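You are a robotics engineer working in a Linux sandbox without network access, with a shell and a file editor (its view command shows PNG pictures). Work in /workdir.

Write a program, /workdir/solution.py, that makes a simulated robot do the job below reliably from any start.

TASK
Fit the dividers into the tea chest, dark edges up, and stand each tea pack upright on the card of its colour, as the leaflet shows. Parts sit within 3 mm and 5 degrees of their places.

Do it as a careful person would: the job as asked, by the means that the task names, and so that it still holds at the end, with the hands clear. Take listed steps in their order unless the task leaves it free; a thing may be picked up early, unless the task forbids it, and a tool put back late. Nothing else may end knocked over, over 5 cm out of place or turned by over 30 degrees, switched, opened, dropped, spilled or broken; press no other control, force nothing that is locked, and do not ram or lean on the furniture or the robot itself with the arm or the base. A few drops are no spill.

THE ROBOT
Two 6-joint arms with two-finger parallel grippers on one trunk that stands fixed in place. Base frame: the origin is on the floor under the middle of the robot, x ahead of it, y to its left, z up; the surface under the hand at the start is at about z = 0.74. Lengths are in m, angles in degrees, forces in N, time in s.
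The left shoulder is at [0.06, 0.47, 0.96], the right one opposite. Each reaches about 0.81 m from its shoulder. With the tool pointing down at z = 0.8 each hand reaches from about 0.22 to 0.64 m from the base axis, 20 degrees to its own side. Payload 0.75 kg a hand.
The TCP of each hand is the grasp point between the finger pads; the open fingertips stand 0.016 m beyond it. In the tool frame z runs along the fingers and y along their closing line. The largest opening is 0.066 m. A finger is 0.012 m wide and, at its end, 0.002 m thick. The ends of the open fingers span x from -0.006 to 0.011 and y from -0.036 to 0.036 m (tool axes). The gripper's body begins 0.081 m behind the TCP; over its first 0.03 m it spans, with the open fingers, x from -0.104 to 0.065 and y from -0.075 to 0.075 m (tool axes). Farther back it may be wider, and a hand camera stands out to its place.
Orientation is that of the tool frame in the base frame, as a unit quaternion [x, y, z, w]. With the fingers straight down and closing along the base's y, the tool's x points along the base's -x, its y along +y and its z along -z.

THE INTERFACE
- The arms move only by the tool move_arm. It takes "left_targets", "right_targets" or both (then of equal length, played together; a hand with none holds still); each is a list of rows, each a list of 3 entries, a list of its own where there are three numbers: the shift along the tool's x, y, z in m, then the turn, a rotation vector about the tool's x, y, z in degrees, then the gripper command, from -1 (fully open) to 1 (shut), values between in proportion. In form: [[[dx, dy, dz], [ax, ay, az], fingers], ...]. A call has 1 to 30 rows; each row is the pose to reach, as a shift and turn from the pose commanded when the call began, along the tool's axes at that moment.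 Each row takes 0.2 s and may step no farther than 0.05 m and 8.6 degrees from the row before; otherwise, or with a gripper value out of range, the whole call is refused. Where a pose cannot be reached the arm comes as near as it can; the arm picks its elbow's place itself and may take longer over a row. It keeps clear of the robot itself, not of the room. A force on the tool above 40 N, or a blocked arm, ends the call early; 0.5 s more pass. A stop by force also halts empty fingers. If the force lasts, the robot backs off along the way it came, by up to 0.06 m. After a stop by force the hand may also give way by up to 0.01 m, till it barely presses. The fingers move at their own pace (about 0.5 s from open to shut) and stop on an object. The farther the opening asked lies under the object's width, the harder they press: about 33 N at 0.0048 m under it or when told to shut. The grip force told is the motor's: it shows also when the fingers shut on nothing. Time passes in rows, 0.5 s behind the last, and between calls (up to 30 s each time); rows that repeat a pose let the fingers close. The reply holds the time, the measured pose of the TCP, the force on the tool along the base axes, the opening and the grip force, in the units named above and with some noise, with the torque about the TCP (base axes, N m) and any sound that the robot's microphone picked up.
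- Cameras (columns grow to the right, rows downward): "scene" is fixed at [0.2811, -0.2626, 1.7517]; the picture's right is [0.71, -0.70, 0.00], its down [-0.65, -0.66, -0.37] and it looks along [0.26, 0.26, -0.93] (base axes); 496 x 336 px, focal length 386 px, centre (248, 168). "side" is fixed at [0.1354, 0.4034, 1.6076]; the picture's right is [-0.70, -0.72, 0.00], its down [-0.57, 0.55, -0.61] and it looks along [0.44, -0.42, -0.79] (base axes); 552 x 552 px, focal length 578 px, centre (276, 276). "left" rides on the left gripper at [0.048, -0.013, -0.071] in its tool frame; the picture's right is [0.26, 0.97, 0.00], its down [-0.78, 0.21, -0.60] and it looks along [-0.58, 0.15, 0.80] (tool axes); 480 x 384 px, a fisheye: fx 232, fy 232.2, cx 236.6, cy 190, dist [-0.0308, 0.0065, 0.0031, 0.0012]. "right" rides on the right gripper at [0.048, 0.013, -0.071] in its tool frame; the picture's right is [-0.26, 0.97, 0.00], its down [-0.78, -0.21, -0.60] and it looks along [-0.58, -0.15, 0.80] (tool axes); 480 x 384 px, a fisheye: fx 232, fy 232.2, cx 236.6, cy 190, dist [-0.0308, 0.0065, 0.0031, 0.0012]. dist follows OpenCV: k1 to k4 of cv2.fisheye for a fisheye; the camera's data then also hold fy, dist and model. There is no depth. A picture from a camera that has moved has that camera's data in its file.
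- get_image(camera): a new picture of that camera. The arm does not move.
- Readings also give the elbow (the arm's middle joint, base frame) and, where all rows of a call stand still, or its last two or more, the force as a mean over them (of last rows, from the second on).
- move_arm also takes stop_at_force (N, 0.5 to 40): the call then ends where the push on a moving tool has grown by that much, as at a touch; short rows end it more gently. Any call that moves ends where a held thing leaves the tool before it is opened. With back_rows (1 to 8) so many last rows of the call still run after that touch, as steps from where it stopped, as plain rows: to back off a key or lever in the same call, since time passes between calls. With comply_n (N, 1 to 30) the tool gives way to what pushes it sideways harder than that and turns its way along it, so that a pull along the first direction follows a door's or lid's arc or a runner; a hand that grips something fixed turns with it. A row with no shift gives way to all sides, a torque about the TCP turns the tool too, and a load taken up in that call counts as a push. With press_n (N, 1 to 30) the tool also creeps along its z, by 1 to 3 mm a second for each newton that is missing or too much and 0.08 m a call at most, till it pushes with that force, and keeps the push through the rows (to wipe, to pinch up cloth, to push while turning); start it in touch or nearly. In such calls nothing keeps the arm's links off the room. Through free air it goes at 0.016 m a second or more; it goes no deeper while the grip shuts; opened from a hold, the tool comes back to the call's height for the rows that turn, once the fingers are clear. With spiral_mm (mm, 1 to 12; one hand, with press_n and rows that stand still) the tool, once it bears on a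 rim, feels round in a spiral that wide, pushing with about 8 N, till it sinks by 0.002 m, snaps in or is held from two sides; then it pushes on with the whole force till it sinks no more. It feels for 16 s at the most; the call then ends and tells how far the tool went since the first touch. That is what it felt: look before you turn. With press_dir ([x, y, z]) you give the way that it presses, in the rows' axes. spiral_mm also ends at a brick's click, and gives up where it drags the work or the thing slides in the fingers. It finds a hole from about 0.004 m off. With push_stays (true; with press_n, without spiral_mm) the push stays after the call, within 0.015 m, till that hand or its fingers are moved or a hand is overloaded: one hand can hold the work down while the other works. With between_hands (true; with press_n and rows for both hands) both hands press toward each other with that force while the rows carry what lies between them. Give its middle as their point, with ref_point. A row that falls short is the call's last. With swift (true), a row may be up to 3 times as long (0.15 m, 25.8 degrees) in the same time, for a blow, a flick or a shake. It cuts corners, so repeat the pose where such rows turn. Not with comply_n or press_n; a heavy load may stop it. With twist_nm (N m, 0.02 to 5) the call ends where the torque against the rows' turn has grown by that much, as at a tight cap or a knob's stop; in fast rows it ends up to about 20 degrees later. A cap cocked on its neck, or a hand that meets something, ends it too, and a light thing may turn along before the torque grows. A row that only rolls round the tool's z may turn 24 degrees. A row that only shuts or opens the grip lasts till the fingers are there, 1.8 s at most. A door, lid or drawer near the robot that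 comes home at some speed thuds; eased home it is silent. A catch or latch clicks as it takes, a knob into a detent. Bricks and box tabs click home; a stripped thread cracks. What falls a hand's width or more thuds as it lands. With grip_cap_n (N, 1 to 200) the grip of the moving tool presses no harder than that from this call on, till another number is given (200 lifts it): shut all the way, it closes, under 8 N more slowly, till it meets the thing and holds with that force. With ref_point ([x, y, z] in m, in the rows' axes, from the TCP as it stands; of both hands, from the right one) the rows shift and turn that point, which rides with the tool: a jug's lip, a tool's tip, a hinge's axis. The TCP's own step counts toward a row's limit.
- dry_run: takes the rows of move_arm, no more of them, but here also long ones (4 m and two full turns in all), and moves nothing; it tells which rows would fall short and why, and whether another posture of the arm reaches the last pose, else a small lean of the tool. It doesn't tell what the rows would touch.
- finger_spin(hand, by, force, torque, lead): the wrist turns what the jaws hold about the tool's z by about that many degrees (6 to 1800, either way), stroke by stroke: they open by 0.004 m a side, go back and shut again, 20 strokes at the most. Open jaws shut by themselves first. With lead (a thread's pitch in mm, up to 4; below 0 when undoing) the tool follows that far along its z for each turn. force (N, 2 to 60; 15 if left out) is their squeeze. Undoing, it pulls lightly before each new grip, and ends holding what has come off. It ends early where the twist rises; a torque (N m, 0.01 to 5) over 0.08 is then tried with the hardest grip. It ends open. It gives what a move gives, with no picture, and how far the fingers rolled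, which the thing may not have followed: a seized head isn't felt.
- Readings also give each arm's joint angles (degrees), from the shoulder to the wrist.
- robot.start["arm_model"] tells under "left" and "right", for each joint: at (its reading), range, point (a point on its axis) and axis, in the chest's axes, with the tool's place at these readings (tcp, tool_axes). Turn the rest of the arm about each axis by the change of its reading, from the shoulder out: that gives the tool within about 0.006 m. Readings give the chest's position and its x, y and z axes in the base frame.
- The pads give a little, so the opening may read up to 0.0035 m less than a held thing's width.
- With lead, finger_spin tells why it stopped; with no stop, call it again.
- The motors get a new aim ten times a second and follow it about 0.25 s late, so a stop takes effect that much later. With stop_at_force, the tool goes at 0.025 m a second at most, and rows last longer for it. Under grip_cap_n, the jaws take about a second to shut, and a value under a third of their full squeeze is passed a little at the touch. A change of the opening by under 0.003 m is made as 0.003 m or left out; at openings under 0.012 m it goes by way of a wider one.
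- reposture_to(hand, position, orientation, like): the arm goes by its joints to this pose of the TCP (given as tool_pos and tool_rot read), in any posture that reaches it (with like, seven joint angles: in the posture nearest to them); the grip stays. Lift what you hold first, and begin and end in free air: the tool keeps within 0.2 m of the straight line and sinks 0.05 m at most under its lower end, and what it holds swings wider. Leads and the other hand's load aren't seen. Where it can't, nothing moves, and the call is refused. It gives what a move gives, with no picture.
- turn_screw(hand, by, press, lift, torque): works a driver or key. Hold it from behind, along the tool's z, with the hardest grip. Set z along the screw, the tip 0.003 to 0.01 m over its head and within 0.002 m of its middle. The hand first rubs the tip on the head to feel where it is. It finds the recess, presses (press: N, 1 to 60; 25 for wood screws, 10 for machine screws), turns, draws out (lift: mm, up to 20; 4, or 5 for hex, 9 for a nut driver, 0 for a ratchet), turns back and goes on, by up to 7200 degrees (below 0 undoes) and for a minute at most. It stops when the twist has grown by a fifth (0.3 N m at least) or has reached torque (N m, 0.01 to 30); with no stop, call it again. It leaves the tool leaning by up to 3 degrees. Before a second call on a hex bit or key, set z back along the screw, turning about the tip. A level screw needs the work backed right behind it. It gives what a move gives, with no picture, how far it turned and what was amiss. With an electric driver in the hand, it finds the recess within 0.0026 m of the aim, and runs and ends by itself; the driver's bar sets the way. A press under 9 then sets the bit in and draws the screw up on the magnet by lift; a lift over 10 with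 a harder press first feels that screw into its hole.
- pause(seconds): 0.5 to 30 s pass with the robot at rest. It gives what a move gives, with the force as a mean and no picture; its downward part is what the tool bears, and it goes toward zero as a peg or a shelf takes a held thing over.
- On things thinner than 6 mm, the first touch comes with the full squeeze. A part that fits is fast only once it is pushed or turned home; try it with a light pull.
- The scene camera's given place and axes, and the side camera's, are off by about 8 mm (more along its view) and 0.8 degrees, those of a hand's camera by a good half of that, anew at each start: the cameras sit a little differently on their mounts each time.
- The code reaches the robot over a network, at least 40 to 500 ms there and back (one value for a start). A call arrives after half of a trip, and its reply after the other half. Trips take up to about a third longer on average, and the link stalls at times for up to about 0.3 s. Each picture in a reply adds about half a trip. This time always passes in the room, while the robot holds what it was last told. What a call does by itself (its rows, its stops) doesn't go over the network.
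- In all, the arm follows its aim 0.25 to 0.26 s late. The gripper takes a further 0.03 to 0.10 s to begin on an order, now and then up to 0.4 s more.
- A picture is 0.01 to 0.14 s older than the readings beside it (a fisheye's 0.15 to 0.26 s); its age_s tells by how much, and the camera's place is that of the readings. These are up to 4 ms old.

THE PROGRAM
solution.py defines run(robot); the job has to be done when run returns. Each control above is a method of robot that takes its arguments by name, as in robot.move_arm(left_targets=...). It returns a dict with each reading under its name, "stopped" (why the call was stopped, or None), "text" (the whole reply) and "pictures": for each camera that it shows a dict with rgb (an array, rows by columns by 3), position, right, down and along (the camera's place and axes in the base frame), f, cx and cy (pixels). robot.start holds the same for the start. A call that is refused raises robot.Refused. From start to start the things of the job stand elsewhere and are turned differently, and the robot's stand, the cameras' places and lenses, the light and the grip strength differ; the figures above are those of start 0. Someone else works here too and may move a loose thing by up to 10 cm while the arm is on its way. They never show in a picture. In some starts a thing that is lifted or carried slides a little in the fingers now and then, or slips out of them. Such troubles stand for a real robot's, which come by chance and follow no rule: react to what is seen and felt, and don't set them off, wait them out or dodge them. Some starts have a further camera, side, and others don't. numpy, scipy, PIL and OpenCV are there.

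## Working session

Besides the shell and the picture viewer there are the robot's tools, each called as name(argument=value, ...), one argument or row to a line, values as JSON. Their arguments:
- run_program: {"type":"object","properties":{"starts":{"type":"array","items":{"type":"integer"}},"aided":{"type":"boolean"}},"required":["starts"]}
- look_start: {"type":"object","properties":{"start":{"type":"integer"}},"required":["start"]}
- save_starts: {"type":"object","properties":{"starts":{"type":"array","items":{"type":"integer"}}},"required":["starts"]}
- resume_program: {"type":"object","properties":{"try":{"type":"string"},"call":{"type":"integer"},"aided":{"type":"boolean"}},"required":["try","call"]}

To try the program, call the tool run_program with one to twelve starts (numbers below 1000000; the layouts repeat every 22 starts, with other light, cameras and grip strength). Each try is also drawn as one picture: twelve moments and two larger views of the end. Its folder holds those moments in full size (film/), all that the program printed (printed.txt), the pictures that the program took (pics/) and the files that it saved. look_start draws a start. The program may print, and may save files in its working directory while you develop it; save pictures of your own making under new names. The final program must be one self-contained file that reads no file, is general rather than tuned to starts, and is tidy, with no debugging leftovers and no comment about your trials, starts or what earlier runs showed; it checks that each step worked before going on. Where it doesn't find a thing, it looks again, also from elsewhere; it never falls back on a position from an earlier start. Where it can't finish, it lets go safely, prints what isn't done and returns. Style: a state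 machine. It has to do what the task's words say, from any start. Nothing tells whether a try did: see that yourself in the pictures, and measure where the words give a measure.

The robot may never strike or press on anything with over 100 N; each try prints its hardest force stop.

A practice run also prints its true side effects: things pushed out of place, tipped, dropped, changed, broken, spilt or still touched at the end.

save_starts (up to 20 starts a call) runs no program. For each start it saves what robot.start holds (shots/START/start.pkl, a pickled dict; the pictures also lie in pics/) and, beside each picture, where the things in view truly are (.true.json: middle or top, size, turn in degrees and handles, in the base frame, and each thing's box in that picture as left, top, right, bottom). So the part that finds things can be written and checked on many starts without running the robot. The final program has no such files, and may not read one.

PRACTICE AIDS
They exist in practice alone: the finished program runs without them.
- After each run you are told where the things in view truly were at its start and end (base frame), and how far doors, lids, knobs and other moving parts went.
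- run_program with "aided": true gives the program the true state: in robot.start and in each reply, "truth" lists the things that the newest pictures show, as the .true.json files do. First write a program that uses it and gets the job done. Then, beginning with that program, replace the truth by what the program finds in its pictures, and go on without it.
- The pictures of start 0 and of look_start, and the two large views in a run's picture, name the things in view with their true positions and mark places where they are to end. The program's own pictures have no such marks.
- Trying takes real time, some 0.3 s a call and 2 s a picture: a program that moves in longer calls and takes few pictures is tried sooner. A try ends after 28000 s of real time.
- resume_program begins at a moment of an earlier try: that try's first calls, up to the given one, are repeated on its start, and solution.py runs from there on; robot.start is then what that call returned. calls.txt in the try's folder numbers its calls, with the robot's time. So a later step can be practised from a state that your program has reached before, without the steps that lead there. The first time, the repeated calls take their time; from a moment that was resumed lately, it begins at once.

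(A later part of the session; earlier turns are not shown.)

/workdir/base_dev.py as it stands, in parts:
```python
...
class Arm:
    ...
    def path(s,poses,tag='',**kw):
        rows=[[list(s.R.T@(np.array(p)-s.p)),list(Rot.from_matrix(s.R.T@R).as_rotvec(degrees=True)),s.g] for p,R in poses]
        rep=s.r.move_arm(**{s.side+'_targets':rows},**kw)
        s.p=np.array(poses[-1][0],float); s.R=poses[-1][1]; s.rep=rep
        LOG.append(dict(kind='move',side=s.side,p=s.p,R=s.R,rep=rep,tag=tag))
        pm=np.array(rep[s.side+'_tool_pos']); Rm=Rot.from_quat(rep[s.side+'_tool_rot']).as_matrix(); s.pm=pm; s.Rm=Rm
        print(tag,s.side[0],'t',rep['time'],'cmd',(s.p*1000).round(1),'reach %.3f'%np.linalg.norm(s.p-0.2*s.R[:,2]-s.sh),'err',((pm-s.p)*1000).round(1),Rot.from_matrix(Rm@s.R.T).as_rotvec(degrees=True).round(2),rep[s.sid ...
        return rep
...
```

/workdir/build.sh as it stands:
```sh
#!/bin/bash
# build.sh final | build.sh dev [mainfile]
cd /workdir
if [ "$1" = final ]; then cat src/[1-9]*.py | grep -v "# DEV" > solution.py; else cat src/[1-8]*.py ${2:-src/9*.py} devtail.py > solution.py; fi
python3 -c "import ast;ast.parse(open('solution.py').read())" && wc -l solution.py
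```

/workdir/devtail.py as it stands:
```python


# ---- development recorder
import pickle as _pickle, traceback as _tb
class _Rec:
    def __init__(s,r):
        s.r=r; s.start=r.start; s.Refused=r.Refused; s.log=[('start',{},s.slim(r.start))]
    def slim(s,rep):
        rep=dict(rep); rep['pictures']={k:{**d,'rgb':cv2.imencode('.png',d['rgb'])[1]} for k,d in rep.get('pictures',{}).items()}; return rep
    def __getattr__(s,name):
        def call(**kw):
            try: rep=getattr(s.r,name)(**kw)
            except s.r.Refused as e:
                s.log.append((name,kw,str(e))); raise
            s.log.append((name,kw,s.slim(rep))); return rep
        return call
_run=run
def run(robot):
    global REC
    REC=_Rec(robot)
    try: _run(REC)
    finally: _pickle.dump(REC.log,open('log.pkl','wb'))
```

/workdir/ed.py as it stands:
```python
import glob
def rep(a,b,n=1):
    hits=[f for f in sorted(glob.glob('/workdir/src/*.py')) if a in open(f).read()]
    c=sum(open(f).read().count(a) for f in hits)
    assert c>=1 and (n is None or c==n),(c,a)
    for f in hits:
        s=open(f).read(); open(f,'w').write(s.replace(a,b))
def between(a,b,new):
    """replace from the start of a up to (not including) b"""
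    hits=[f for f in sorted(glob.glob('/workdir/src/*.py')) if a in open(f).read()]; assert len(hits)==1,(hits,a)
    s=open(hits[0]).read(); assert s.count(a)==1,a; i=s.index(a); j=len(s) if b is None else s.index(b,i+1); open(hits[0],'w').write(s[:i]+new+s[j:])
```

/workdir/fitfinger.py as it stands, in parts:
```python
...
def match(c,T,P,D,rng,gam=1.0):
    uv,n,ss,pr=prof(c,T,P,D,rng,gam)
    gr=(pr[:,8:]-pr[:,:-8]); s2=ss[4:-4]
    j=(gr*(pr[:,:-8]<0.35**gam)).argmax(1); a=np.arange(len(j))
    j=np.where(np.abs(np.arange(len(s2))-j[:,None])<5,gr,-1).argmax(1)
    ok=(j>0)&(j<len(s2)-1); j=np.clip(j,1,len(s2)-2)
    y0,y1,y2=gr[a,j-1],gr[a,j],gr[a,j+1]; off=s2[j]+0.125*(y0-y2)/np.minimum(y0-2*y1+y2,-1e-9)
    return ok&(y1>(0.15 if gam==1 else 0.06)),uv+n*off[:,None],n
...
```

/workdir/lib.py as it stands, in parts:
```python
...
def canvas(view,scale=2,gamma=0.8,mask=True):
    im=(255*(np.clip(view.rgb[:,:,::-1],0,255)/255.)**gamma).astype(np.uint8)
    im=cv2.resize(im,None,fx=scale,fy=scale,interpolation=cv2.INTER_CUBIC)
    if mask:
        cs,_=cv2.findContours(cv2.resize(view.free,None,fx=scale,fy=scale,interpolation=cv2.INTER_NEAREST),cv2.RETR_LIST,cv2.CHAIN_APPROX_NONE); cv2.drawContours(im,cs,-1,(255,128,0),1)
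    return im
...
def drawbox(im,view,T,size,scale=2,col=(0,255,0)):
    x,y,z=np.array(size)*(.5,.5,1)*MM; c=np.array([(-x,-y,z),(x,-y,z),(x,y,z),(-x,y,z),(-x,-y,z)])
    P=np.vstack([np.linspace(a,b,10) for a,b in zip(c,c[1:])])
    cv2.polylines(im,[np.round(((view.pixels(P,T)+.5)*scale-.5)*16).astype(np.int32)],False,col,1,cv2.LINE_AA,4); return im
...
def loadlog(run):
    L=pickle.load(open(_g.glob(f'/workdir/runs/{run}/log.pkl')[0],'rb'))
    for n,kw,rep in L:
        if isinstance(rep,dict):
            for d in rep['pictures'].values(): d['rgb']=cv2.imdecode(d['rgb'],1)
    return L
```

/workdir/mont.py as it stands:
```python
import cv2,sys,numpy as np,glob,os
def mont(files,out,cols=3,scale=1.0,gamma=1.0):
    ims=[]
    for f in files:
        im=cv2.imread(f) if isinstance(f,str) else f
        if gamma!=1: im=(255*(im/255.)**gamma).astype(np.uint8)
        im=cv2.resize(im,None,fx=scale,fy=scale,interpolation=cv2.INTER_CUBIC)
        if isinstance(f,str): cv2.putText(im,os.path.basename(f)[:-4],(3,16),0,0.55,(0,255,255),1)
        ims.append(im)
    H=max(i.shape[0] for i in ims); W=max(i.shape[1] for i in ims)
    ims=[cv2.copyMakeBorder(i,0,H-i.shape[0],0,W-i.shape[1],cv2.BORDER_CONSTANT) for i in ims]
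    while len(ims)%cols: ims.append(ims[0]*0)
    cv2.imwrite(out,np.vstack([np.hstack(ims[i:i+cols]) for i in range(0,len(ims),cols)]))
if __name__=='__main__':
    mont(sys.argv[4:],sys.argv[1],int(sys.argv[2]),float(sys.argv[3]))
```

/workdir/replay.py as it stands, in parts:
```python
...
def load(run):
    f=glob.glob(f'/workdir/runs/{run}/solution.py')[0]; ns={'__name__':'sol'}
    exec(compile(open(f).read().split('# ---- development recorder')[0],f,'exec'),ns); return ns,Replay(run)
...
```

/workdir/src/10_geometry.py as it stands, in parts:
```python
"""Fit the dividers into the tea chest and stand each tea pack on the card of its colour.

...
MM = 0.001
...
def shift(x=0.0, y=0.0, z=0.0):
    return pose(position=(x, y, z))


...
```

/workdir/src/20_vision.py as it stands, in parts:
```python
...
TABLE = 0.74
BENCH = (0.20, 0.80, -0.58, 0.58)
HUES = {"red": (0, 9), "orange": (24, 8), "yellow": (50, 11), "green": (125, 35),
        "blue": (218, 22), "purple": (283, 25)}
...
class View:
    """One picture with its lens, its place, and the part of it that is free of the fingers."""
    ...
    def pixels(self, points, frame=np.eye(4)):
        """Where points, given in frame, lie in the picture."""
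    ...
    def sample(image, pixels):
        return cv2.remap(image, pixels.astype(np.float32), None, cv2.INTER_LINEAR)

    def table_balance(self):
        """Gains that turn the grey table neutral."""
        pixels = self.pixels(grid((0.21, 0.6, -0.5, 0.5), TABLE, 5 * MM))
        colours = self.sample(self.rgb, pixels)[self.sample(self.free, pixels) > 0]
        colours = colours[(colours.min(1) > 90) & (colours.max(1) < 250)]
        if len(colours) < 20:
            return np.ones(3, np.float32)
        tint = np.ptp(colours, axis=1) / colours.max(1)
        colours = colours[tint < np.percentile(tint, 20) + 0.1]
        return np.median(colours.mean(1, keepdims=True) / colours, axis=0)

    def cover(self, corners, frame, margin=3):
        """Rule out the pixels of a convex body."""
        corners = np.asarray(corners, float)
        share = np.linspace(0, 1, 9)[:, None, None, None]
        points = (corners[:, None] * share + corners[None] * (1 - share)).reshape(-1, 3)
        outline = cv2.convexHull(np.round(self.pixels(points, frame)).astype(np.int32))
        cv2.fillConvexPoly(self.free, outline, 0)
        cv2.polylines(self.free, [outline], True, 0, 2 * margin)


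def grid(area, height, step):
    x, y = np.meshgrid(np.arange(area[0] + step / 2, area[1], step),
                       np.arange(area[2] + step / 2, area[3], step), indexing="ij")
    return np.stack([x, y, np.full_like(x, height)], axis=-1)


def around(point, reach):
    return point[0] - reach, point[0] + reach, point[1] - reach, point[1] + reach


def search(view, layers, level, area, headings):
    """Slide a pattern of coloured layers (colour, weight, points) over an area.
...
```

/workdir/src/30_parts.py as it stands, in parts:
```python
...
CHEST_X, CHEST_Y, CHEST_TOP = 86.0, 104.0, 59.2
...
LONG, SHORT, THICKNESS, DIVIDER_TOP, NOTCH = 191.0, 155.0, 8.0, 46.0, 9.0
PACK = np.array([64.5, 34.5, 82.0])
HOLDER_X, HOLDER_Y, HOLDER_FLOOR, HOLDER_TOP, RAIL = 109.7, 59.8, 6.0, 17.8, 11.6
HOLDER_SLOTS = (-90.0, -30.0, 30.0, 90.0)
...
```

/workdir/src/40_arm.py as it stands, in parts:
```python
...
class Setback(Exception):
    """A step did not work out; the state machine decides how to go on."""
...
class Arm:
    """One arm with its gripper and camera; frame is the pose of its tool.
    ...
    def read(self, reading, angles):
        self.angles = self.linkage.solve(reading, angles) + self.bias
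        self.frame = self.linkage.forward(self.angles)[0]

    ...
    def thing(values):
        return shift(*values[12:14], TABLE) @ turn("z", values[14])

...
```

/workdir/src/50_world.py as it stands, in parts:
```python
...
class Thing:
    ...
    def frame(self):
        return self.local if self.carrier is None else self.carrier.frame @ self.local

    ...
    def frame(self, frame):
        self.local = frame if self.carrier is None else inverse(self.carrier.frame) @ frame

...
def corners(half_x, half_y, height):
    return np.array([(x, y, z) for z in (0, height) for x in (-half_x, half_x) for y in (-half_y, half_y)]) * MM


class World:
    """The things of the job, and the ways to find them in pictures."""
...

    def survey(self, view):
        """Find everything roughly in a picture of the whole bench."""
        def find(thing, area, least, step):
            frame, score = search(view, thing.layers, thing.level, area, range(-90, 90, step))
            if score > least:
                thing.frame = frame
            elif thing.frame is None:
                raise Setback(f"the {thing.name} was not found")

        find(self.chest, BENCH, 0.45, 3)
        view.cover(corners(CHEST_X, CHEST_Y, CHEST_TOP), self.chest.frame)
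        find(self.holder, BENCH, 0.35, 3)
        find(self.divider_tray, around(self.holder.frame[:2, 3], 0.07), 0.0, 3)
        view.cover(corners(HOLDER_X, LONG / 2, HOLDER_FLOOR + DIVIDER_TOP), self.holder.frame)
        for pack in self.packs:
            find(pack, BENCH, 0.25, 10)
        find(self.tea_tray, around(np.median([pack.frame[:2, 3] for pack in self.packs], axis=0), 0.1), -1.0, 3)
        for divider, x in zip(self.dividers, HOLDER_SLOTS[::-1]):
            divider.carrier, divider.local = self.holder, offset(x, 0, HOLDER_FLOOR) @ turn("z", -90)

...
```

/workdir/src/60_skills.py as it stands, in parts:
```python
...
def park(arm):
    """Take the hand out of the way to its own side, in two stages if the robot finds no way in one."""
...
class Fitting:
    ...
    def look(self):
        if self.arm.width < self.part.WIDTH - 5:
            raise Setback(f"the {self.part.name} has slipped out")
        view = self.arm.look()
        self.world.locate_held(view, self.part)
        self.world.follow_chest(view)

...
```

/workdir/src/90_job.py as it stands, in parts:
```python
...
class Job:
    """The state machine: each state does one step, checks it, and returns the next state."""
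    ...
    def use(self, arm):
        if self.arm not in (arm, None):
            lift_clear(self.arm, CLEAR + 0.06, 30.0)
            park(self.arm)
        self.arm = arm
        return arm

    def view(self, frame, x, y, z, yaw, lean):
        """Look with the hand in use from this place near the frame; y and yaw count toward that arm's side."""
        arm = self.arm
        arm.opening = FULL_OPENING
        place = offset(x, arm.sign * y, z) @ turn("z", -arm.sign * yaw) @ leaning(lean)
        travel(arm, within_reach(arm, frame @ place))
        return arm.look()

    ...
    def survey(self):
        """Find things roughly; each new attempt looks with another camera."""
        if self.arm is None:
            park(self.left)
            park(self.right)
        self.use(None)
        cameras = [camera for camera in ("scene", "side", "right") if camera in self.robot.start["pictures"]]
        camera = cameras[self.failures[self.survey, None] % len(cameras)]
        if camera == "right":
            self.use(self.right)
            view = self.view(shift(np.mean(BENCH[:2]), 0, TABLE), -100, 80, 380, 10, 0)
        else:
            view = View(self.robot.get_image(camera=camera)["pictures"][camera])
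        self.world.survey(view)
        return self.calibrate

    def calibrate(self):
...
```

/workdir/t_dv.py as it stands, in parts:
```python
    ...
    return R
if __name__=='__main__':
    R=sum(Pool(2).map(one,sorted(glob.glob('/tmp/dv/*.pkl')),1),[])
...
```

```bash
cd /workdir && cat > sv.py <<'E'
"""survey test set"""
import os; os.environ['OMP_NUM_THREADS']=os.environ['OPENBLAS_NUM_THREADS']='1'
from lib import *
import lib,glob,truth,re
cv2.setNumThreads(1)
def pic(f):
    d=json.load(open(f[:-4]+'.json')); d['rgb']=cv2.imread(f)[:,:,::-1].copy(); return d
def cases(cam):
    C={}
    for f in sorted(glob.glob(f'runs/*/pics/00[0-9]_{cam}.png')):
        r,s,i=map(int,re.match(r'runs/(\d+)_start(\d+).*/pics/(\d+)',f).groups())
        if r>=7 and (i>0 or (cam=='side' and s not in C)): C[s]=f
    return sorted(C.items())
def tr(s): return {t['name']:t for t in truth.load(s%22)}
E
cat > /tmp/s.py <<'E'
import sys; sys.path.insert(0,'/workdir')
from sv import *
for cam in ('scene','side'):
    R=[]
    for s,f in cases(cam):
        v=View(pic(f)); px=v.pixels(grid((0.21,0.6,-0.5,0.5),TABLE,5*MM)); c=v.sample(v.rgb,px)[v.sample(v.free,px)>0]
        c=c[np.ptp(c,axis=1)/(c.max(1)+1)<0.15]; R.append((s,*np.percentile(c.max(1),[50,75,90]),*v.balance))
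    R=np.array(R); print(cam,len(R)); print(np.percentile(R[:,1:],[0,5,25,50,75,95,100],axis=0)); print(R[np.argsort(R[:,2])[:8],0],R[np.argsort(-R[:,2])[:8],0])
print([s for s in range(22) if 'tea chest' not in tr(s)],[s for s in range(22) if 'tea tray' not in tr(s)])
mont([cv2.imread(f) for s,f in cases('side')[14:38]],'v/m.png',6,0.45)
E
python3 /tmp/s.py
```

```text
scene 98
[[109.47 121.97 128.67   0.86   0.98   1.03]
 [146.35 156.89 168.6    0.9    0.99   1.05]
 [156.1  169.57 181.11   0.92   0.99   1.07]
 [163.31 178.86 190.51   0.93   0.99   1.09]
 [171.66 187.37 199.96   0.94   1.     1.1 ]
 [183.3  199.71 211.2    0.96   1.01   1.12]
 [191.8  212.86 224.56   0.99   1.02   1.18]]
[91. 28. 80. 31. 55. 74. 71. 19.] [ 32.  73.  90.  77.   0. 109.   9.  22.]
side 98
[[113.14 134.8  138.48   0.79   0.95   0.85]
 [122.97 142.83 153.24   0.91   0.98   1.04]
 [138.63 155.87 163.34   0.92   0.99   1.07]
 [148.75 164.36 174.57   0.93   0.99   1.09]
 [159.38 172.84 181.82   0.94   1.     1.1 ]
 [178.94 194.34 203.46   0.98   1.     1.12]
 [222.99 249.52 254.51   1.3    1.05   1.29]]
[51. 31. 80.  5. 66. 74. 94. 41.] [ 0. 61.  7. 69. 46. 59. 20. 43.]
[3, 14] [0, 3, 4, 7, 10, 11, 14]
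```

View /workdir/v/m.png

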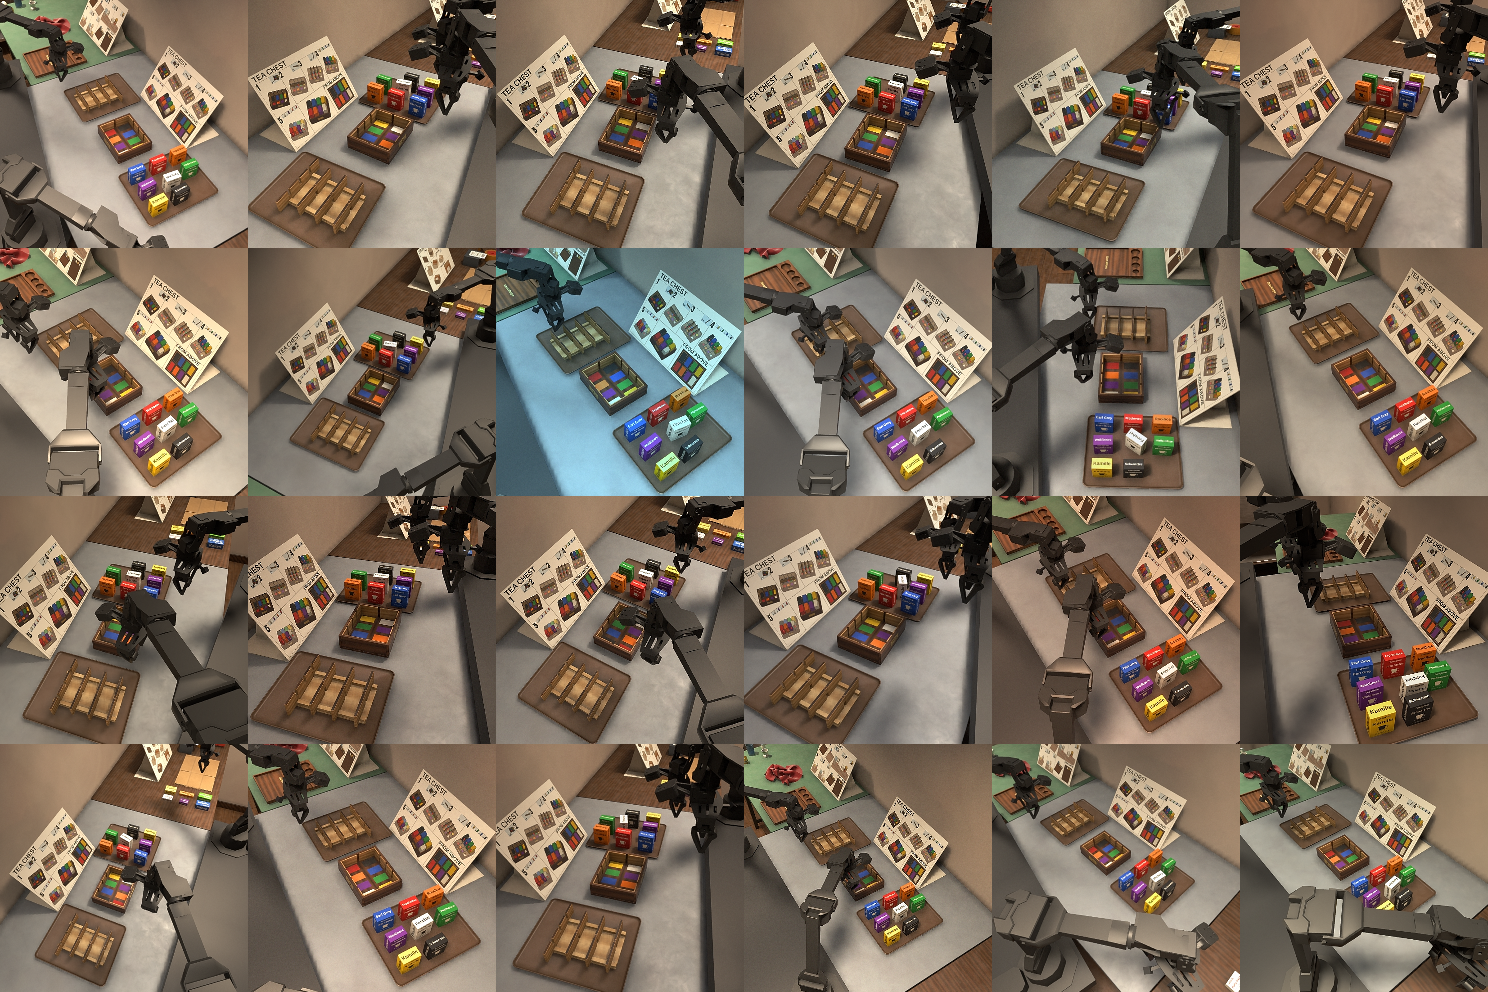

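```bash
cd /workdir && cat > t_sv.py <<'E'
from sv import *
from multiprocessing import Pool
GAINS={'plain':(1,1,1),'dim':(.62,.62,.62),'bright':(1.35,1.35,1.35),'blue':(.72,1.0,1.25),'warm':(1.17,1,.84)}
def one(a):
    cam,g,s,f=a; d=pic(f); d['rgb']=np.clip(d['rgb']*np.array(GAINS[g]),0,255).astype(np.uint8); w=World(); T=tr(s); S=[]
    def srch(*a):
        F,sc=real(*a); S.append(sc); return F,sc
    real=lib.search; lib.search=srch
    try: w.survey(View(d))
    except Setback as e: return f'{s}:no-{str(e).split()[1]}',None
    finally: lib.search=real
    bad=''
    for t in [w.chest,w.holder,w.divider_tray,w.tea_tray,*w.packs]:
        n={'chest':'tea chest'}.get(t.name,t.name.replace(' pack',' tea pack'))
        if n in T and np.linalg.norm(t.frame[:2,3]-T[n]['centre'][:2])>0.065: bad+='-'+t.name[:5]
    return (f'{s}:'+bad[1:] if bad else ''),S
if __name__=='__main__':
  with Pool(2) as P:
    for cam,g,step in [a.split(':') for a in sys.argv[1:]]:
        R=P.map(one,[(cam,g,*c) for c in cases(cam)[::int(step)]],1); S=np.array([r[1] for r in R if not r[0]])
        print(cam,g,len(S),'of',len(R),*[r[0][:22] for r in R if r[0]][:14]); 
        if len(S): print('   min',S.min(0),'med',np.median(S,0))
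E
time python3 t_sv.py scene:plain:1 scene:dim:5 scene:bright:5 scene:blue:5 scene:warm:5 side:plain:3
```

```text
scene plain 97 of 98 91:no-white
   min [0.72 0.66 0.57 0.58 0.56 0.43 0.55 0.64 0.62 0.82 0.56 0.51] med [0.88 0.77 0.89 0.73 0.66 0.56 0.78 0.81 0.78 0.92 0.61 0.84]
scene dim 0 of 20 0:no-white 5:white-black 10:white-black 15:white 20:no-white 25:no-white 30:white-black 35:no-white 40:no-white 45:no-white 50:no-white 55:white-black 60:white-black 65:no-white
scene bright 7 of 20 0:yello-white 5:yello 15:yello 25:yello 35:yello 40:yello-white 50:yello 60:yello 65:yello 70:yello 85:yello 90:yello 95:yello
   min [0.82 0.64 0.8  0.56 0.46 0.55 0.56 0.65 0.65 0.85 0.47 0.75] med [0.85 0.71 0.9  0.71 0.53 0.57 0.76 0.77 0.73 0.91 0.58 0.85]
scene blue 12 of 20 0:white 35:white 60:white 65:white 70:white 85:white 90:no-divider 95:white
   min [0.81 0.65 0.8  0.61 0.6  0.44 0.56 0.64 0.63 0.55 0.55 0.77] med [0.87 0.78 0.9  0.72 0.65 0.51 0.77 0.78 0.77 0.8  0.61 0.85]
scene warm 20 of 20
   min [0.8  0.64 0.78 0.59 0.5  0.4  0.56 0.64 0.64 0.74 0.57 0.7 ] med [0.87 0.74 0.9  0.71 0.58 0.52 0.77 0.81 0.77 0.9  0.62 0.84]
side plain 5 of 33 0:chest-blue -purpl 3:divid 6:chest-tea t-red p-bl 9:chest-tea t-yello-bl 15:chest-blue -purpl-b 18:no-chest 27:chest-yello-blue -p 30:no-divider 33:chest-red p-blue -p 39:chest-tea t-yello-b 42:chest-blue -purpl-w 45:black 48:no-red 51:no-green
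   min [0.57 0.51 0.71 0.4  0.63 0.39 0.5  0.32 0.57 0.84 0.54 0.66] med [0.62 0.66 0.77 0.61 0.65 0.56 0.6  0.64 0.64 0.9  0.6  0.72]
real	9m22.966s
user	18m12.638s
sys	0m5.691s
```

```bash
cd /workdir && cat > /tmp/s.py <<'E'
import sys; sys.path.insert(0,'/workdir')
from sv import *
for cam in ('right','left'):
    C={}
    for r in sorted(glob.glob('runs/*')):
        if int(r[5:8])<20: continue
        F=sorted(glob.glob(f'{r}/pics/*_{cam}.png'))
        if len(F)>8: C[int(r.split('start')[1].split('_')[0])]=F[3]
    R=[]
    for s,f in C.items():
        v=View(pic(f)); px=v.pixels(grid((0.21,0.6,-0.5,0.5),TABLE,5*MM)); c=v.sample(v.rgb,px)[v.sample(v.free,px)>0]
        c=c[(np.ptp(c,axis=1)/(c.max(1)+1)<0.15)&(c.min(1)>75)]; R.append((s,*np.percentile(c.max(1),[50,75,90]),*v.balance))
    R=np.array(R); print(cam,len(R)); print(np.percentile(R[:,1:],[0,2,5,50,95,98,100],axis=0)); print(R[np.argsort(R[:,1])[:4],0],R[np.argsort(-R[:,1])[:4],0],R[np.argsort(R[:,4])[:3],0],R[np.argsort(-R[:,4])[:3],0])
E
python3 /tmp/s.py
```

```text
right 97
[[128.46 141.05 148.74   0.88   0.97   0.95]
 [141.38 163.39 182.38   0.9    0.98   1.04]
 [145.48 171.26 187.34   0.91   0.98   1.04]
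 [171.7  203.53 215.53   0.93   1.     1.08]
 [204.19 235.25 248.96   0.96   1.     1.11]
 [217.03 248.45 254.57   0.98   1.01   1.12]
 [220.14 253.32 254.88   1.1    1.01   1.14]]
[57. 90. 23. 59.] [ 3.  0. 66. 44.] [39. 56. 43.] [64. 65. 71.]
left 94
[[154.03 164.93 170.6    0.89   0.98   1.02]
 [156.1  168.33 174.93   0.89   0.98   1.02]
 [159.44 172.64 179.05   0.91   0.99   1.03]
 [184.04 198.83 205.73   0.94   0.99   1.08]
 [211.56 228.03 243.93   0.98   1.     1.11]
 [216.11 234.6  246.96   0.99   1.01   1.13]
 [232.28 250.02 254.6    1.01   1.02   1.14]]
[54. 73. 92. 94.] [86.  5. 57. 14.] [94. 30. 27.] [ 1. 60. 29.]
```

```bash
cd /workdir && cat > tail_sv.py <<'E'


def run(robot):
    job = Job(robot)
    park(job.left); park(job.right)
    robot.get_image(camera="scene")
    if "side" in robot.start["pictures"]: robot.get_image(camera="side")
    for arm in job.right, job.left:
        job.use(arm)
        for place in (-50, 150, 450, 0, 0), (-70, 100, 480, 0, 5):
            v = job.view(shift(np.mean(BENCH[:2]), 0, TABLE), *place)
    print(v.place[:3, 3].round(2))
E
cat src/90_job.py tail_sv.py > /tmp/e.py; ./build.sh dev /tmp/e.py
```

```text
1866 solution.py
```

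run_program(
  starts=[91,95,80,90],
  aided=true,
)

```text
start 91: the program ran to its end; ended at 21 s after 14 calls; force stops 0; side effects: none; picture: runs/038_start91/film.png
truly, at the start (base frame, m): long divider middle [0.55, 0.304, 0.773], turned -76.0 degrees; short divider middle [0.375, 0.26, 0.773], turned -76.0 degrees; short divider middle [0.433, 0.275, 0.773], turned -76.0 degrees; short divider middle [0.492, 0.289, 0.773], turned -76.0 degrees; black tea pack middle [0.645, -0.385, 0.785], turned -76.0 degrees; blue tea pack middle [0.51, -0.248, 0.785], turned -80.0 degrees; green tea pack middle [0.727, -0.282, 0.785], turned -80.0 degrees; yellow tea pack middle [0.546, -0.408, 0.785], turned -77.0 degrees; red tea pack middle [0.609, -0.225, 0.785], turned -79.0 degrees; orange tea pack middle [0.708, -0.202, 0.785], turned -78.0 degrees; purple tea pack middle [0.528, -0.328, 0.785], turned -75.0 degrees; white tea pack middle [0.627, -0.305, 0.785], turned -74.0 degrees; cocoa drink box middle [0.402, -0.869, 0.757], turned 15.0 degrees; raisin box middle [0.524, -0.841, 0.75], turned 11.0 degrees; cheese pack middle [0.636, -0.816, 0.75], turned 14.0 degrees; tea chest middle [0.518, -0.027, 0.77], turned -77.0 degrees
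truly, at the end (base frame, m): long divider middle [0.55, 0.304, 0.773], turned -76.0 degrees; short divider middle [0.375, 0.26, 0.773], turned -76.0 degrees; short divider middle [0.433, 0.275, 0.773], turned -76.0 degrees; short divider middle [0.492, 0.289, 0.773], turned -76.0 degrees; black tea pack middle [0.645, -0.385, 0.785], turned -76.0 degrees; blue tea pack middle [0.51, -0.248, 0.785], turned -80.0 degrees; green tea pack middle [0.727, -0.282, 0.785], turned -80.0 degrees; yellow tea pack middle [0.546, -0.408, 0.785], turned -77.0 degrees; red tea pack middle [0.609, -0.225, 0.785], turned -79.0 degrees; orange tea pack middle [0.708, -0.202, 0.785], turned -78.0 degrees; purple tea pack middle [0.528, -0.328, 0.785], turned -75.0 degrees; white tea pack middle [0.627, -0.305, 0.785], turned -74.0 degrees
[0.22 0.24 1.31]

start 95: the program ran to its end; ended at 23 s after 14 calls; force stops 0; side effects: none; picture: runs/038_start95/film.png
truly, at the start (base frame, m): long divider middle [0.696, 0.295, 0.773], turned -100.0 degrees; short divider middle [0.518, 0.327, 0.773], turned -100.0 degrees; short divider middle [0.578, 0.317, 0.773], turned -100.0 degrees; short divider middle [0.637, 0.306, 0.773], turned -100.0 degrees; black tea pack middle [0.507, -0.354, 0.785], turned -99.0 degrees; blue tea pack middle [0.436, -0.174, 0.785], turned -103.0 degrees; green tea pack middle [0.622, -0.291, 0.785], turned -103.0 degrees; yellow tea pack middle [0.407, -0.335, 0.785], turned -100.0 degrees; red tea pack middle [0.536, -0.192, 0.785], turned -102.0 degrees; orange tea pack middle [0.637, -0.21, 0.785], turned -101.0 degrees; purple tea pack middle [0.422, -0.255, 0.785], turned -98.0 degrees; white tea pack middle [0.496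, -0.276, 0.785], turned 18.0 degrees; tea chest middle [0.53, 0.025, 0.77], turned -100.0 degrees; tea tray middle [0.522, -0.273, 0.746], turned -100.0 degrees; divider holder middle [0.607, 0.311, 0.753], turned -100.0 degrees
truly, at the end (base frame, m): long divider middle [0.696, 0.295, 0.773], turned -100.0 degrees; short divider middle [0.518, 0.327, 0.773], turned -100.0 degrees; short divider middle [0.578, 0.317, 0.773], turned -100.0 degrees; short divider middle [0.637, 0.306, 0.773], turned -100.0 degrees; black tea pack middle [0.507, -0.354, 0.785], turned -99.0 degrees; blue tea pack middle [0.436, -0.174, 0.785], turned -103.0 degrees; green tea pack middle [0.622, -0.291, 0.785], turned -103.0 degrees; yellow tea pack middle [0.407, -0.335, 0.785], turned -100.0 degrees; red tea pack middle [0.536, -0.192, 0.785], turned -102.0 degrees; orange tea pack middle [0.637, -0.21, 0.785], turned -101.0 degrees; purple tea pack middle [0.422, -0.255, 0.785], turned -98.0 degrees; white tea pack middle [0.496, -0.276, 0.785], turned 18.0 degrees; raisin box middle [0.217, -0.726, 0.75], turned -12.0 degrees; cocoa drink box middle [0.094, -0.704, 0.757], turned -8.0 degrees; cheese pack middle [0.33, -0.746, 0.75], turned -9.0 degrees
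[0.23 0.24 1.3 ]

start 80: the program ran to its end; ended at 22 s after 14 calls; force stops 0; side effects: none; picture: runs/038_start80/film.png
truly, at the start (base frame, m): long divider middle [0.607, 0.258, 0.773], turned -81.0 degrees; short divider middle [0.429, 0.23, 0.773], turned -81.0 degrees; short divider middle [0.489, 0.239, 0.773], turned -81.0 degrees; short divider middle [0.548, 0.249, 0.773], turned -81.0 degrees; black tea pack middle [0.645, -0.454, 0.785], turned -80.0 degrees; blue tea pack middle [0.52, -0.307, 0.785], turned -84.0 degrees; green tea pack middle [0.734, -0.357, 0.785], turned -84.0 degrees; yellow tea pack middle [0.545, -0.469, 0.785], turned -81.0 degrees; red tea pack middle [0.621, -0.292, 0.785], turned -83.0 degrees; orange tea pack middle [0.722, -0.276, 0.785], turned -82.0 degrees; purple tea pack middle [0.532, -0.388, 0.785], turned -79.0 degrees; white tea pack middle [0.639, -0.388, 0.785], turned 93.0 degrees; cocoa drink box middle [0.367, -0.919, 0.757], turned 11.0 degrees; divider holder middle [0.518, 0.244, 0.753], turned -81.0 degrees; divider tray middle [0.538, 0.247, 0.746], turned -81.0 degrees; raisin box middle [0.491, -0.9, 0.75], turned 7.0 degrees
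truly, at the end (base frame, m): long divider middle [0.607, 0.258, 0.773], turned -81.0 degrees; short divider middle [0.429, 0.23, 0.773], turned -81.0 degrees; short divider middle [0.489, 0.239, 0.773], turned -81.0 degrees; short divider middle [0.548, 0.249, 0.773], turned -81.0 degrees; black tea pack middle [0.645, -0.454, 0.785], turned -80.0 degrees; blue tea pack middle [0.52, -0.307, 0.785], turned -84.0 degrees; green tea pack middle [0.734, -0.357, 0.785], turned -84.0 degrees; yellow tea pack middle [0.545, -0.469, 0.785], turned -81.0 degrees; red tea pack middle [0.621, -0.292, 0.785], turned -83.0 degrees; orange tea pack middle [0.722, -0.276, 0.785], turned -82.0 degrees; purple tea pack middle [0.532, -0.388, 0.785], turned -79.0 degrees; white tea pack middle [0.639, -0.388, 0.785], turned 93.0 degrees; cocoa drink box middle [0.367, -0.919, 0.757], turned 11.0 degrees
[0.22 0.24 1.3 ]

start 90: the program ran to its end; ended at 22 s after 14 calls; force stops 0; side effects: none; picture: runs/038_start90/film.png
truly, at the start (base frame, m): long divider middle [0.647, 0.193, 0.773], turned -101.0 degrees; short divider middle [0.47, 0.227, 0.773], turned -101.0 degrees; short divider middle [0.529, 0.216, 0.773], turned -101.0 degrees; short divider middle [0.588, 0.204, 0.773], turned -101.0 degrees; black tea pack middle [0.478, -0.457, 0.785], turned -98.0 degrees; blue tea pack middle [0.404, -0.278, 0.785], turned -102.0 degrees; green tea pack middle [0.592, -0.392, 0.785], turned -102.0 degrees; yellow tea pack middle [0.377, -0.44, 0.785], turned -99.0 degrees; red tea pack middle [0.504, -0.295, 0.785], turned -101.0 degrees; orange tea pack middle [0.605, -0.311, 0.785], turned -100.0 degrees; purple tea pack middle [0.39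, -0.359, 0.785], turned -97.0 degrees; white tea pack middle [0.503, -0.365, 0.785], turned 45.0 degrees; tea chest middle [0.494, -0.077, 0.77], turned -99.0 degrees; divider holder middle [0.558, 0.21, 0.753], turned -101.0 degrees; tea tray middle [0.491, -0.376, 0.746], turned -99.0 degrees; divider tray middle [0.578, 0.206, 0.746], turned -101.0 degrees
truly, at the end (base frame, m): long divider middle [0.647, 0.193, 0.773], turned -101.0 degrees; short divider middle [0.47, 0.227, 0.773], turned -101.0 degrees; short divider middle [0.529, 0.216, 0.773], turned -101.0 degrees; short divider middle [0.588, 0.204, 0.773], turned -101.0 degrees; black tea pack middle [0.478, -0.457, 0.785], turned -98.0 degrees; blue tea pack middle [0.404, -0.278, 0.785], turned -102.0 degrees; green tea pack middle [0.592, -0.392, 0.785], turned -102.0 degrees; yellow tea pack middle [0.377, -0.44, 0.785], turned -99.0 degrees; red tea pack middle [0.504, -0.295, 0.785], turned -101.0 degrees; orange tea pack middle [0.605, -0.311, 0.785], turned -100.0 degrees; purple tea pack middle [0.39, -0.359, 0.785], turned -97.0 degrees; white tea pack middle [0.503, -0.365, 0.785], turned 45.0 degrees; raisin box middle [0.193, -0.834, 0.75], turned -11.0 degrees; cocoa drink box middle [0.07, -0.813, 0.757], turned -7.0 degrees; cheese pack middle [0.306, -0.852, 0.75], turned -8.0 degrees; tea tray middle [0.491, -0.376, 0.746], turned -99.0 degrees
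[0.23 0.24 1.31]
```

```bash
cd /workdir && ./build.sh dev && cat > /tmp/s.py <<'E'
import sys; sys.path.insert(0,'/workdir')
from sv import *
F=[f for f in sorted(glob.glob('runs/038_*/pics/*t.png')) if '000_' not in f]
mont([cv2.imread(f) for f in F],'v/m.png',4,0.75)
E
python3 /tmp/s.py
```

```text
1854 solution.py
```

View /workdir/v/m.png

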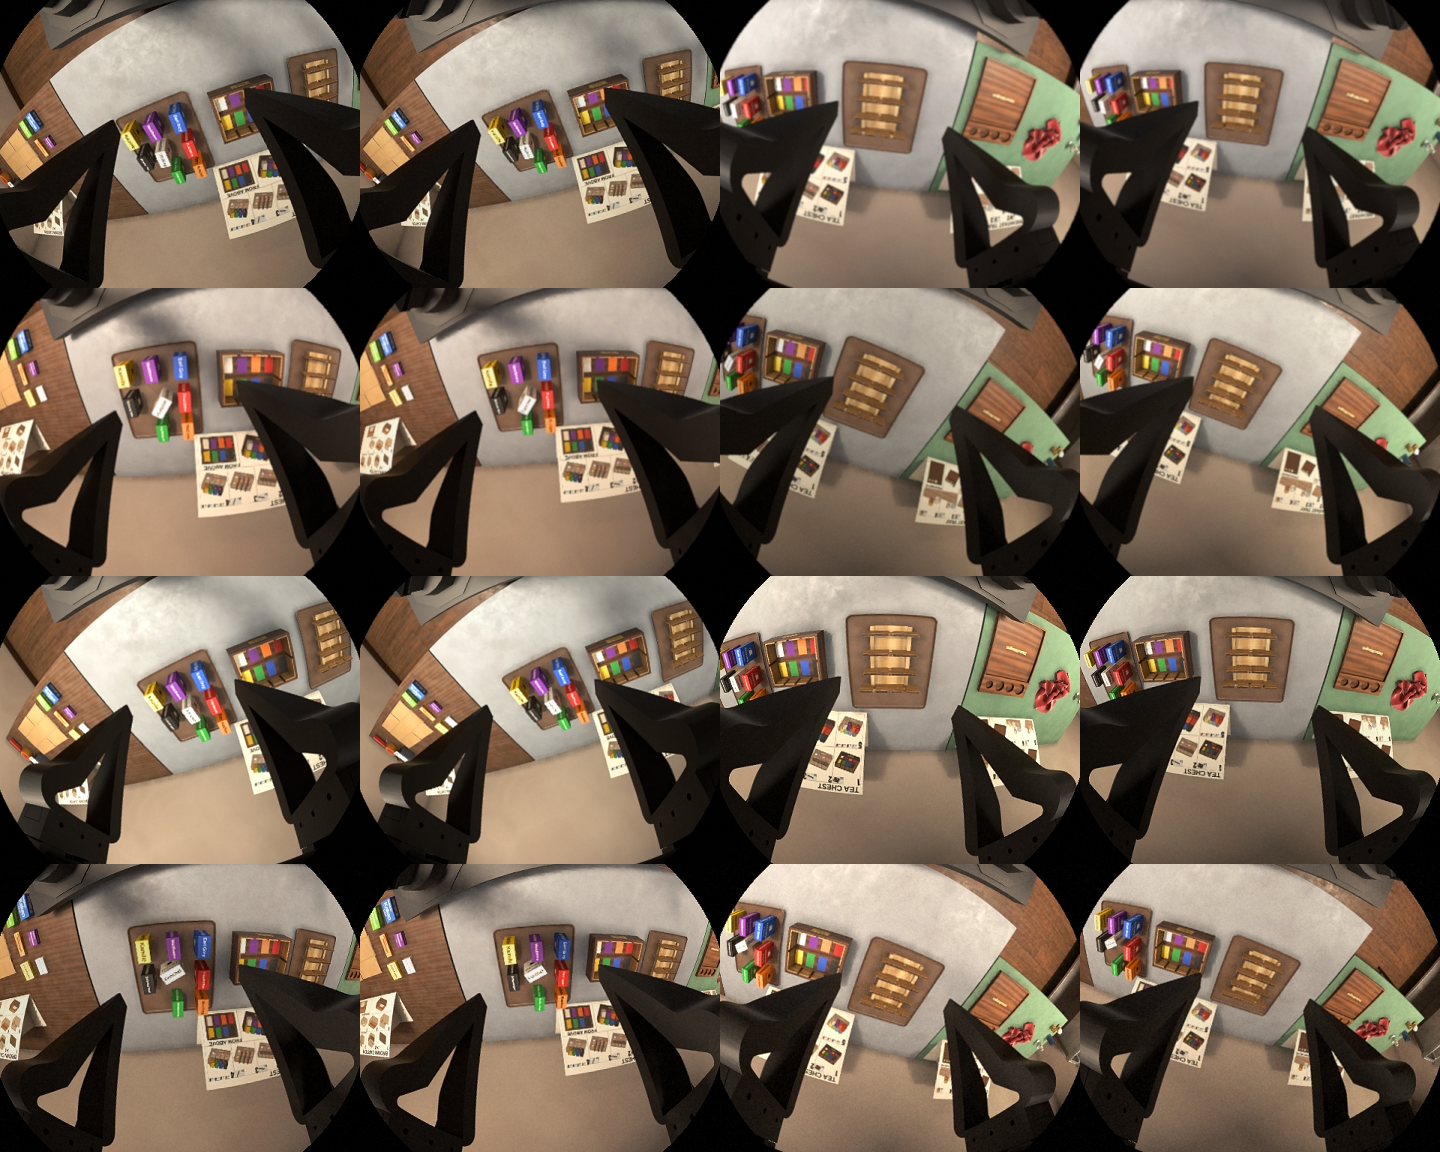

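```bash
cd /workdir && cat > /tmp/p.py <<'E'
from ed import *
between('    def table_balance(self):','    def cover(self','''    def table_balance(self):
        """Gains that turn the table, which is the largest light area, to a neutral and light grey."""
        pixels = self.pixels(grid((0.21, 0.6, -0.5, 0.5), TABLE, 5 * MM))
        colours = self.sample(self.rgb, pixels)[self.sample(self.free, pixels) > 0]
        colours = colours[(colours[:, 1] > 0.75 * np.percentile(colours[:, 1], 80)) & (colours.max(1) < 252)] + 0.1
        if len(colours) < 20:
            return np.ones(3, np.float32)
        return np.median(colours.mean(1, keepdims=True) / colours, axis=0) * max(1.0, 160 / np.median(colours.mean(1)))

''')
between('    def survey(self, view):','        for divider, x in zip(self.dividers, HOLDER_SLOTS','''    def survey(self, views):
        """Find everything roughly in pictures of the whole bench."""
        def find(thing, area, least, step):
            finds = (search(view, thing.layers, thing.level, area, range(-90, 90, step)) for view in views)
            thing.frame, score = max(finds, key=lambda found: found[1])
            if score < least:
                raise Setback(f"the {thing.name} was not found")
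            return thing.frame[:2, 3]

        find(self.chest, BENCH, 0.45, 3)
        for view in views:
            view.cover(corners(CHEST_X, CHEST_Y, CHEST_TOP), self.chest.frame)
        find(self.divider_tray, around(find(self.holder, BENCH, 0.35, 3), 0.07), 0.0, 3)
        for view in views:
            view.cover(corners(HOLDER_X, LONG / 2, HOLDER_FLOOR + DIVIDER_TOP), self.holder.frame)
        middle = np.median([find(pack, BENCH, 0.0, 20) for pack in self.packs if pack.colour in HUES], axis=0)
        middle = find(self.tea_tray, around(middle, 0.1), 0.0, 3)
        for pack in self.packs:
            find(pack, around(middle, 0.17), 0.3, 10)
''')
between('''        """Find things roughly; each new attempt looks with another camera."""''','''        return self.calibrate
''','''        """Find things roughly; each new attempt looks with other cameras and from other places."""
        if self.arm is None:
            park(self.left)
            park(self.right)
        self.use(None)
        attempt = self.failures[self.survey, None] + self.failures[self.calibrate, None]
        fixed = [] if attempt % 2 else ["scene", "side"][:attempt + 1]
        views = [View(self.robot.get_image(camera=camera)["pictures"][camera])
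                 for camera in fixed if camera in self.robot.start["pictures"]]
        for arm in (self.left, self.right) if attempt else ():
            self.use(arm)
            views.append(self.view(shift(np.mean(BENCH[:2]), 0, TABLE), -50, 150, 470 - 20 * attempt, 0, 0))
        self.world.survey(views)
''')
s=open('t_sv.py').read().replace("w.survey(View(d))","w.survey([View(d)] if cam!='hand' else hands(f))").replace("def one(a):","""def hands(f):
    L=loadlog(f.split('/')[1]); V=[]
    for side in ('left','right'):
        d=next(rep for n,kw,rep in L if n=='get_image' and kw['camera']==side)['pictures'][side]
        import types; a=Arm(types.SimpleNamespace(start=L[0][2]),side); a.picture=lambda:d; V.append(a.look())
    return V
def one(a):""").replace("for c in cases(cam)[::int(step)]","for c in (cases(cam) if cam!='hand' else [(int(f.split('/')[1][9:]),f) for f in glob.glob('runs/038_*/pics/000_scene.png')])[::int(step)]")
open('t_sv.py','w').write(s)
E
PYTHONPATH=. python3 /tmp/p.py && time python3 t_sv.py hand:plain:1 scene:dim:5 scene:bright:5 scene:blue:5 scene:warm:7
```

```text
hand plain 0 of 4 95:no-yellow 90:no-blue 80:no-green 91:no-blue
scene dim 20 of 20
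   min [0.8  0.65 0.78 0.56 0.58 0.42 0.56 0.6  0.61 0.71 0.6  0.59 0.46 0.56 0.64 0.63 0.87 0.55] med [0.87 0.76 0.9  0.68 0.63 0.5  0.75 0.77 0.75 0.84 0.73 0.65 0.51 0.78 0.81 0.78 0.91 0.61]
scene bright 8 of 20 0:yello-white 5:yello 15:yello 25:yello 35:yello 40:yello 50:yello 60:yello 65:yello 70:yello 85:yello 90:yello
   min [0.82 0.64 0.8  0.54 0.46 0.52 0.56 0.61 0.64 0.75 0.56 0.46 0.55 0.56 0.64 0.65 0.86 0.45] med [0.84 0.71 0.9  0.66 0.54 0.57 0.72 0.73 0.7  0.82 0.69 0.54 0.57 0.76 0.77 0.73 0.91 0.56]
scene blue 19 of 20 0:white
   min [0.81 0.64 0.77 0.57 0.58 0.42 0.56 0.58 0.6  0.7  0.6  0.59 0.46 0.56 0.63 0.63 0.45 0.56] med [0.87 0.77 0.9  0.68 0.63 0.5  0.74 0.74 0.74 0.83 0.73 0.66 0.51 0.77 0.78 0.75 0.67 0.61]
scene warm 13 of 14 77:yello
   min [0.81 0.63 0.78 0.59 0.49 0.38 0.61 0.64 0.63 0.77 0.59 0.51 0.42 0.61 0.65 0.65 0.81 0.58] med [0.88 0.71 0.89 0.72 0.55 0.5  0.75 0.78 0.76 0.87 0.72 0.56 0.52 0.78 0.81 0.79 0.9  0.62]
real	3m25.769s
user	6m41.261s
sys	0m1.728s
```

```bash
cd /workdir && cat > /tmp/s.py <<'E'
import sys; sys.path.insert(0,'/workdir')
from t_sv import *
real=lib.search
def search(view,layers,level,area,h):
    F,s=real(view,layers,level,area,h)
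    if view.distortion is not None or layers[0][0] in ('yellow','white'): print(layers[0][0],F[:2,3].round(2),round(float(s),2),end='; ')
    return F,s
lib.search=search; ims=[]; C=dict(cases('scene'))
for g,s in ('hand',91),('bright',5),('bright',25),('blue',0),('warm',77):
    if g=='hand': V=hands(f'runs/038_start{s}/x')
    else: d=pic(C[s]); d['rgb']=np.clip(d['rgb']*np.array(GAINS[g]),0,255).astype(np.uint8); V=[View(d)]
    w=World()
    try: w.survey(V)
    except Setback as e: print(e)
    print([v.balance for v in V])
    for v in V:
        im=canvas(v,1.4,1)
        for p in w.packs:
            if p.frame is not None and p.colour in ('yellow','white'): drawbox(im,v,p.frame,PACK,1.4)
        ims.append(im)
mont(ims,'/workdir/v/m.png',2,0.9)
E
python3 /tmp/s.py
```

```text
brown [ 0.51 -0.37] 0.56; brown [ 0.52 -0.26] 0.76; wood [0.45 0.25] 0.8; wood [0.45 0.31] 0.57; table [0.47 0.26] 0.86; table [0.51 0.25] 0.38; red [0.73 0.08] 0.29; red [ 0.59 -0.19] 0.47; orange [ 0.44 -0.01] 0.5; orange [ 0.68 -0.16] 0.57; yellow [ 0.53 -0.08] 0.25; yellow [ 0.53 -0.37] 0.36; green [ 0.5  -0.04] 0.35; green [ 0.7  -0.25] 0.74; blue [0.51 0.01] 0.32; blue [0.5  0.01] 0.35; purple [ 0.45 -0.05] 0.32; purple [ 0.46 -0.04] 0.36; table [ 0.56 -0.11] 0.25; table [ 0.6  -0.27] 0.39; red [ 0.53 -0.4 ] 0.19; red [ 0.59 -0.19] 0.48; orange [ 0.53 -0.4 ] 0.19; orange [ 0.68 -0.16] 0.61; yellow [ 0.53 -0.4 ] 0.19; yellow [ 0.53 -0.38] 0.36; green [ 0.53 -0.4 ] 0.19; green [ 0.7  -0.25] 0.74; blue [ 0.53 -0.4 ] 0.19; blue [ 0.58 -0.33] 0.24; the blue pack was not found
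[array([0.94, 0.99, 1.08], dtype=float32), array([0.96, 0.99, 1.06], dtype=float32)]
yellow [ 0.64 -0.29] 0.57; yellow [ 0.64 -0.29] 0.56; white [ 0.53 -0.36] 0.86; [array([0.96, 1.  , 1.05], dtype=float32)]
yellow [ 0.73 -0.19] 0.69; yellow [ 0.72 -0.2 ] 0.7; white [ 0.64 -0.3 ] 0.87; [array([0.89, 1.  , 1.14], dtype=float32)]
yellow [ 0.5  -0.38] 0.51; yellow [ 0.5  -0.38] 0.51; white [ 0.77 -0.18] 0.47; [array([1.26, 0.98, 0.85], dtype=float32)]
yellow [ 0.66 -0.18] 0.62; yellow [ 0.66 -0.18] 0.69; white [ 0.56 -0.26] 0.84; [array([0.79, 1.01, 1.34], dtype=float32)]
```

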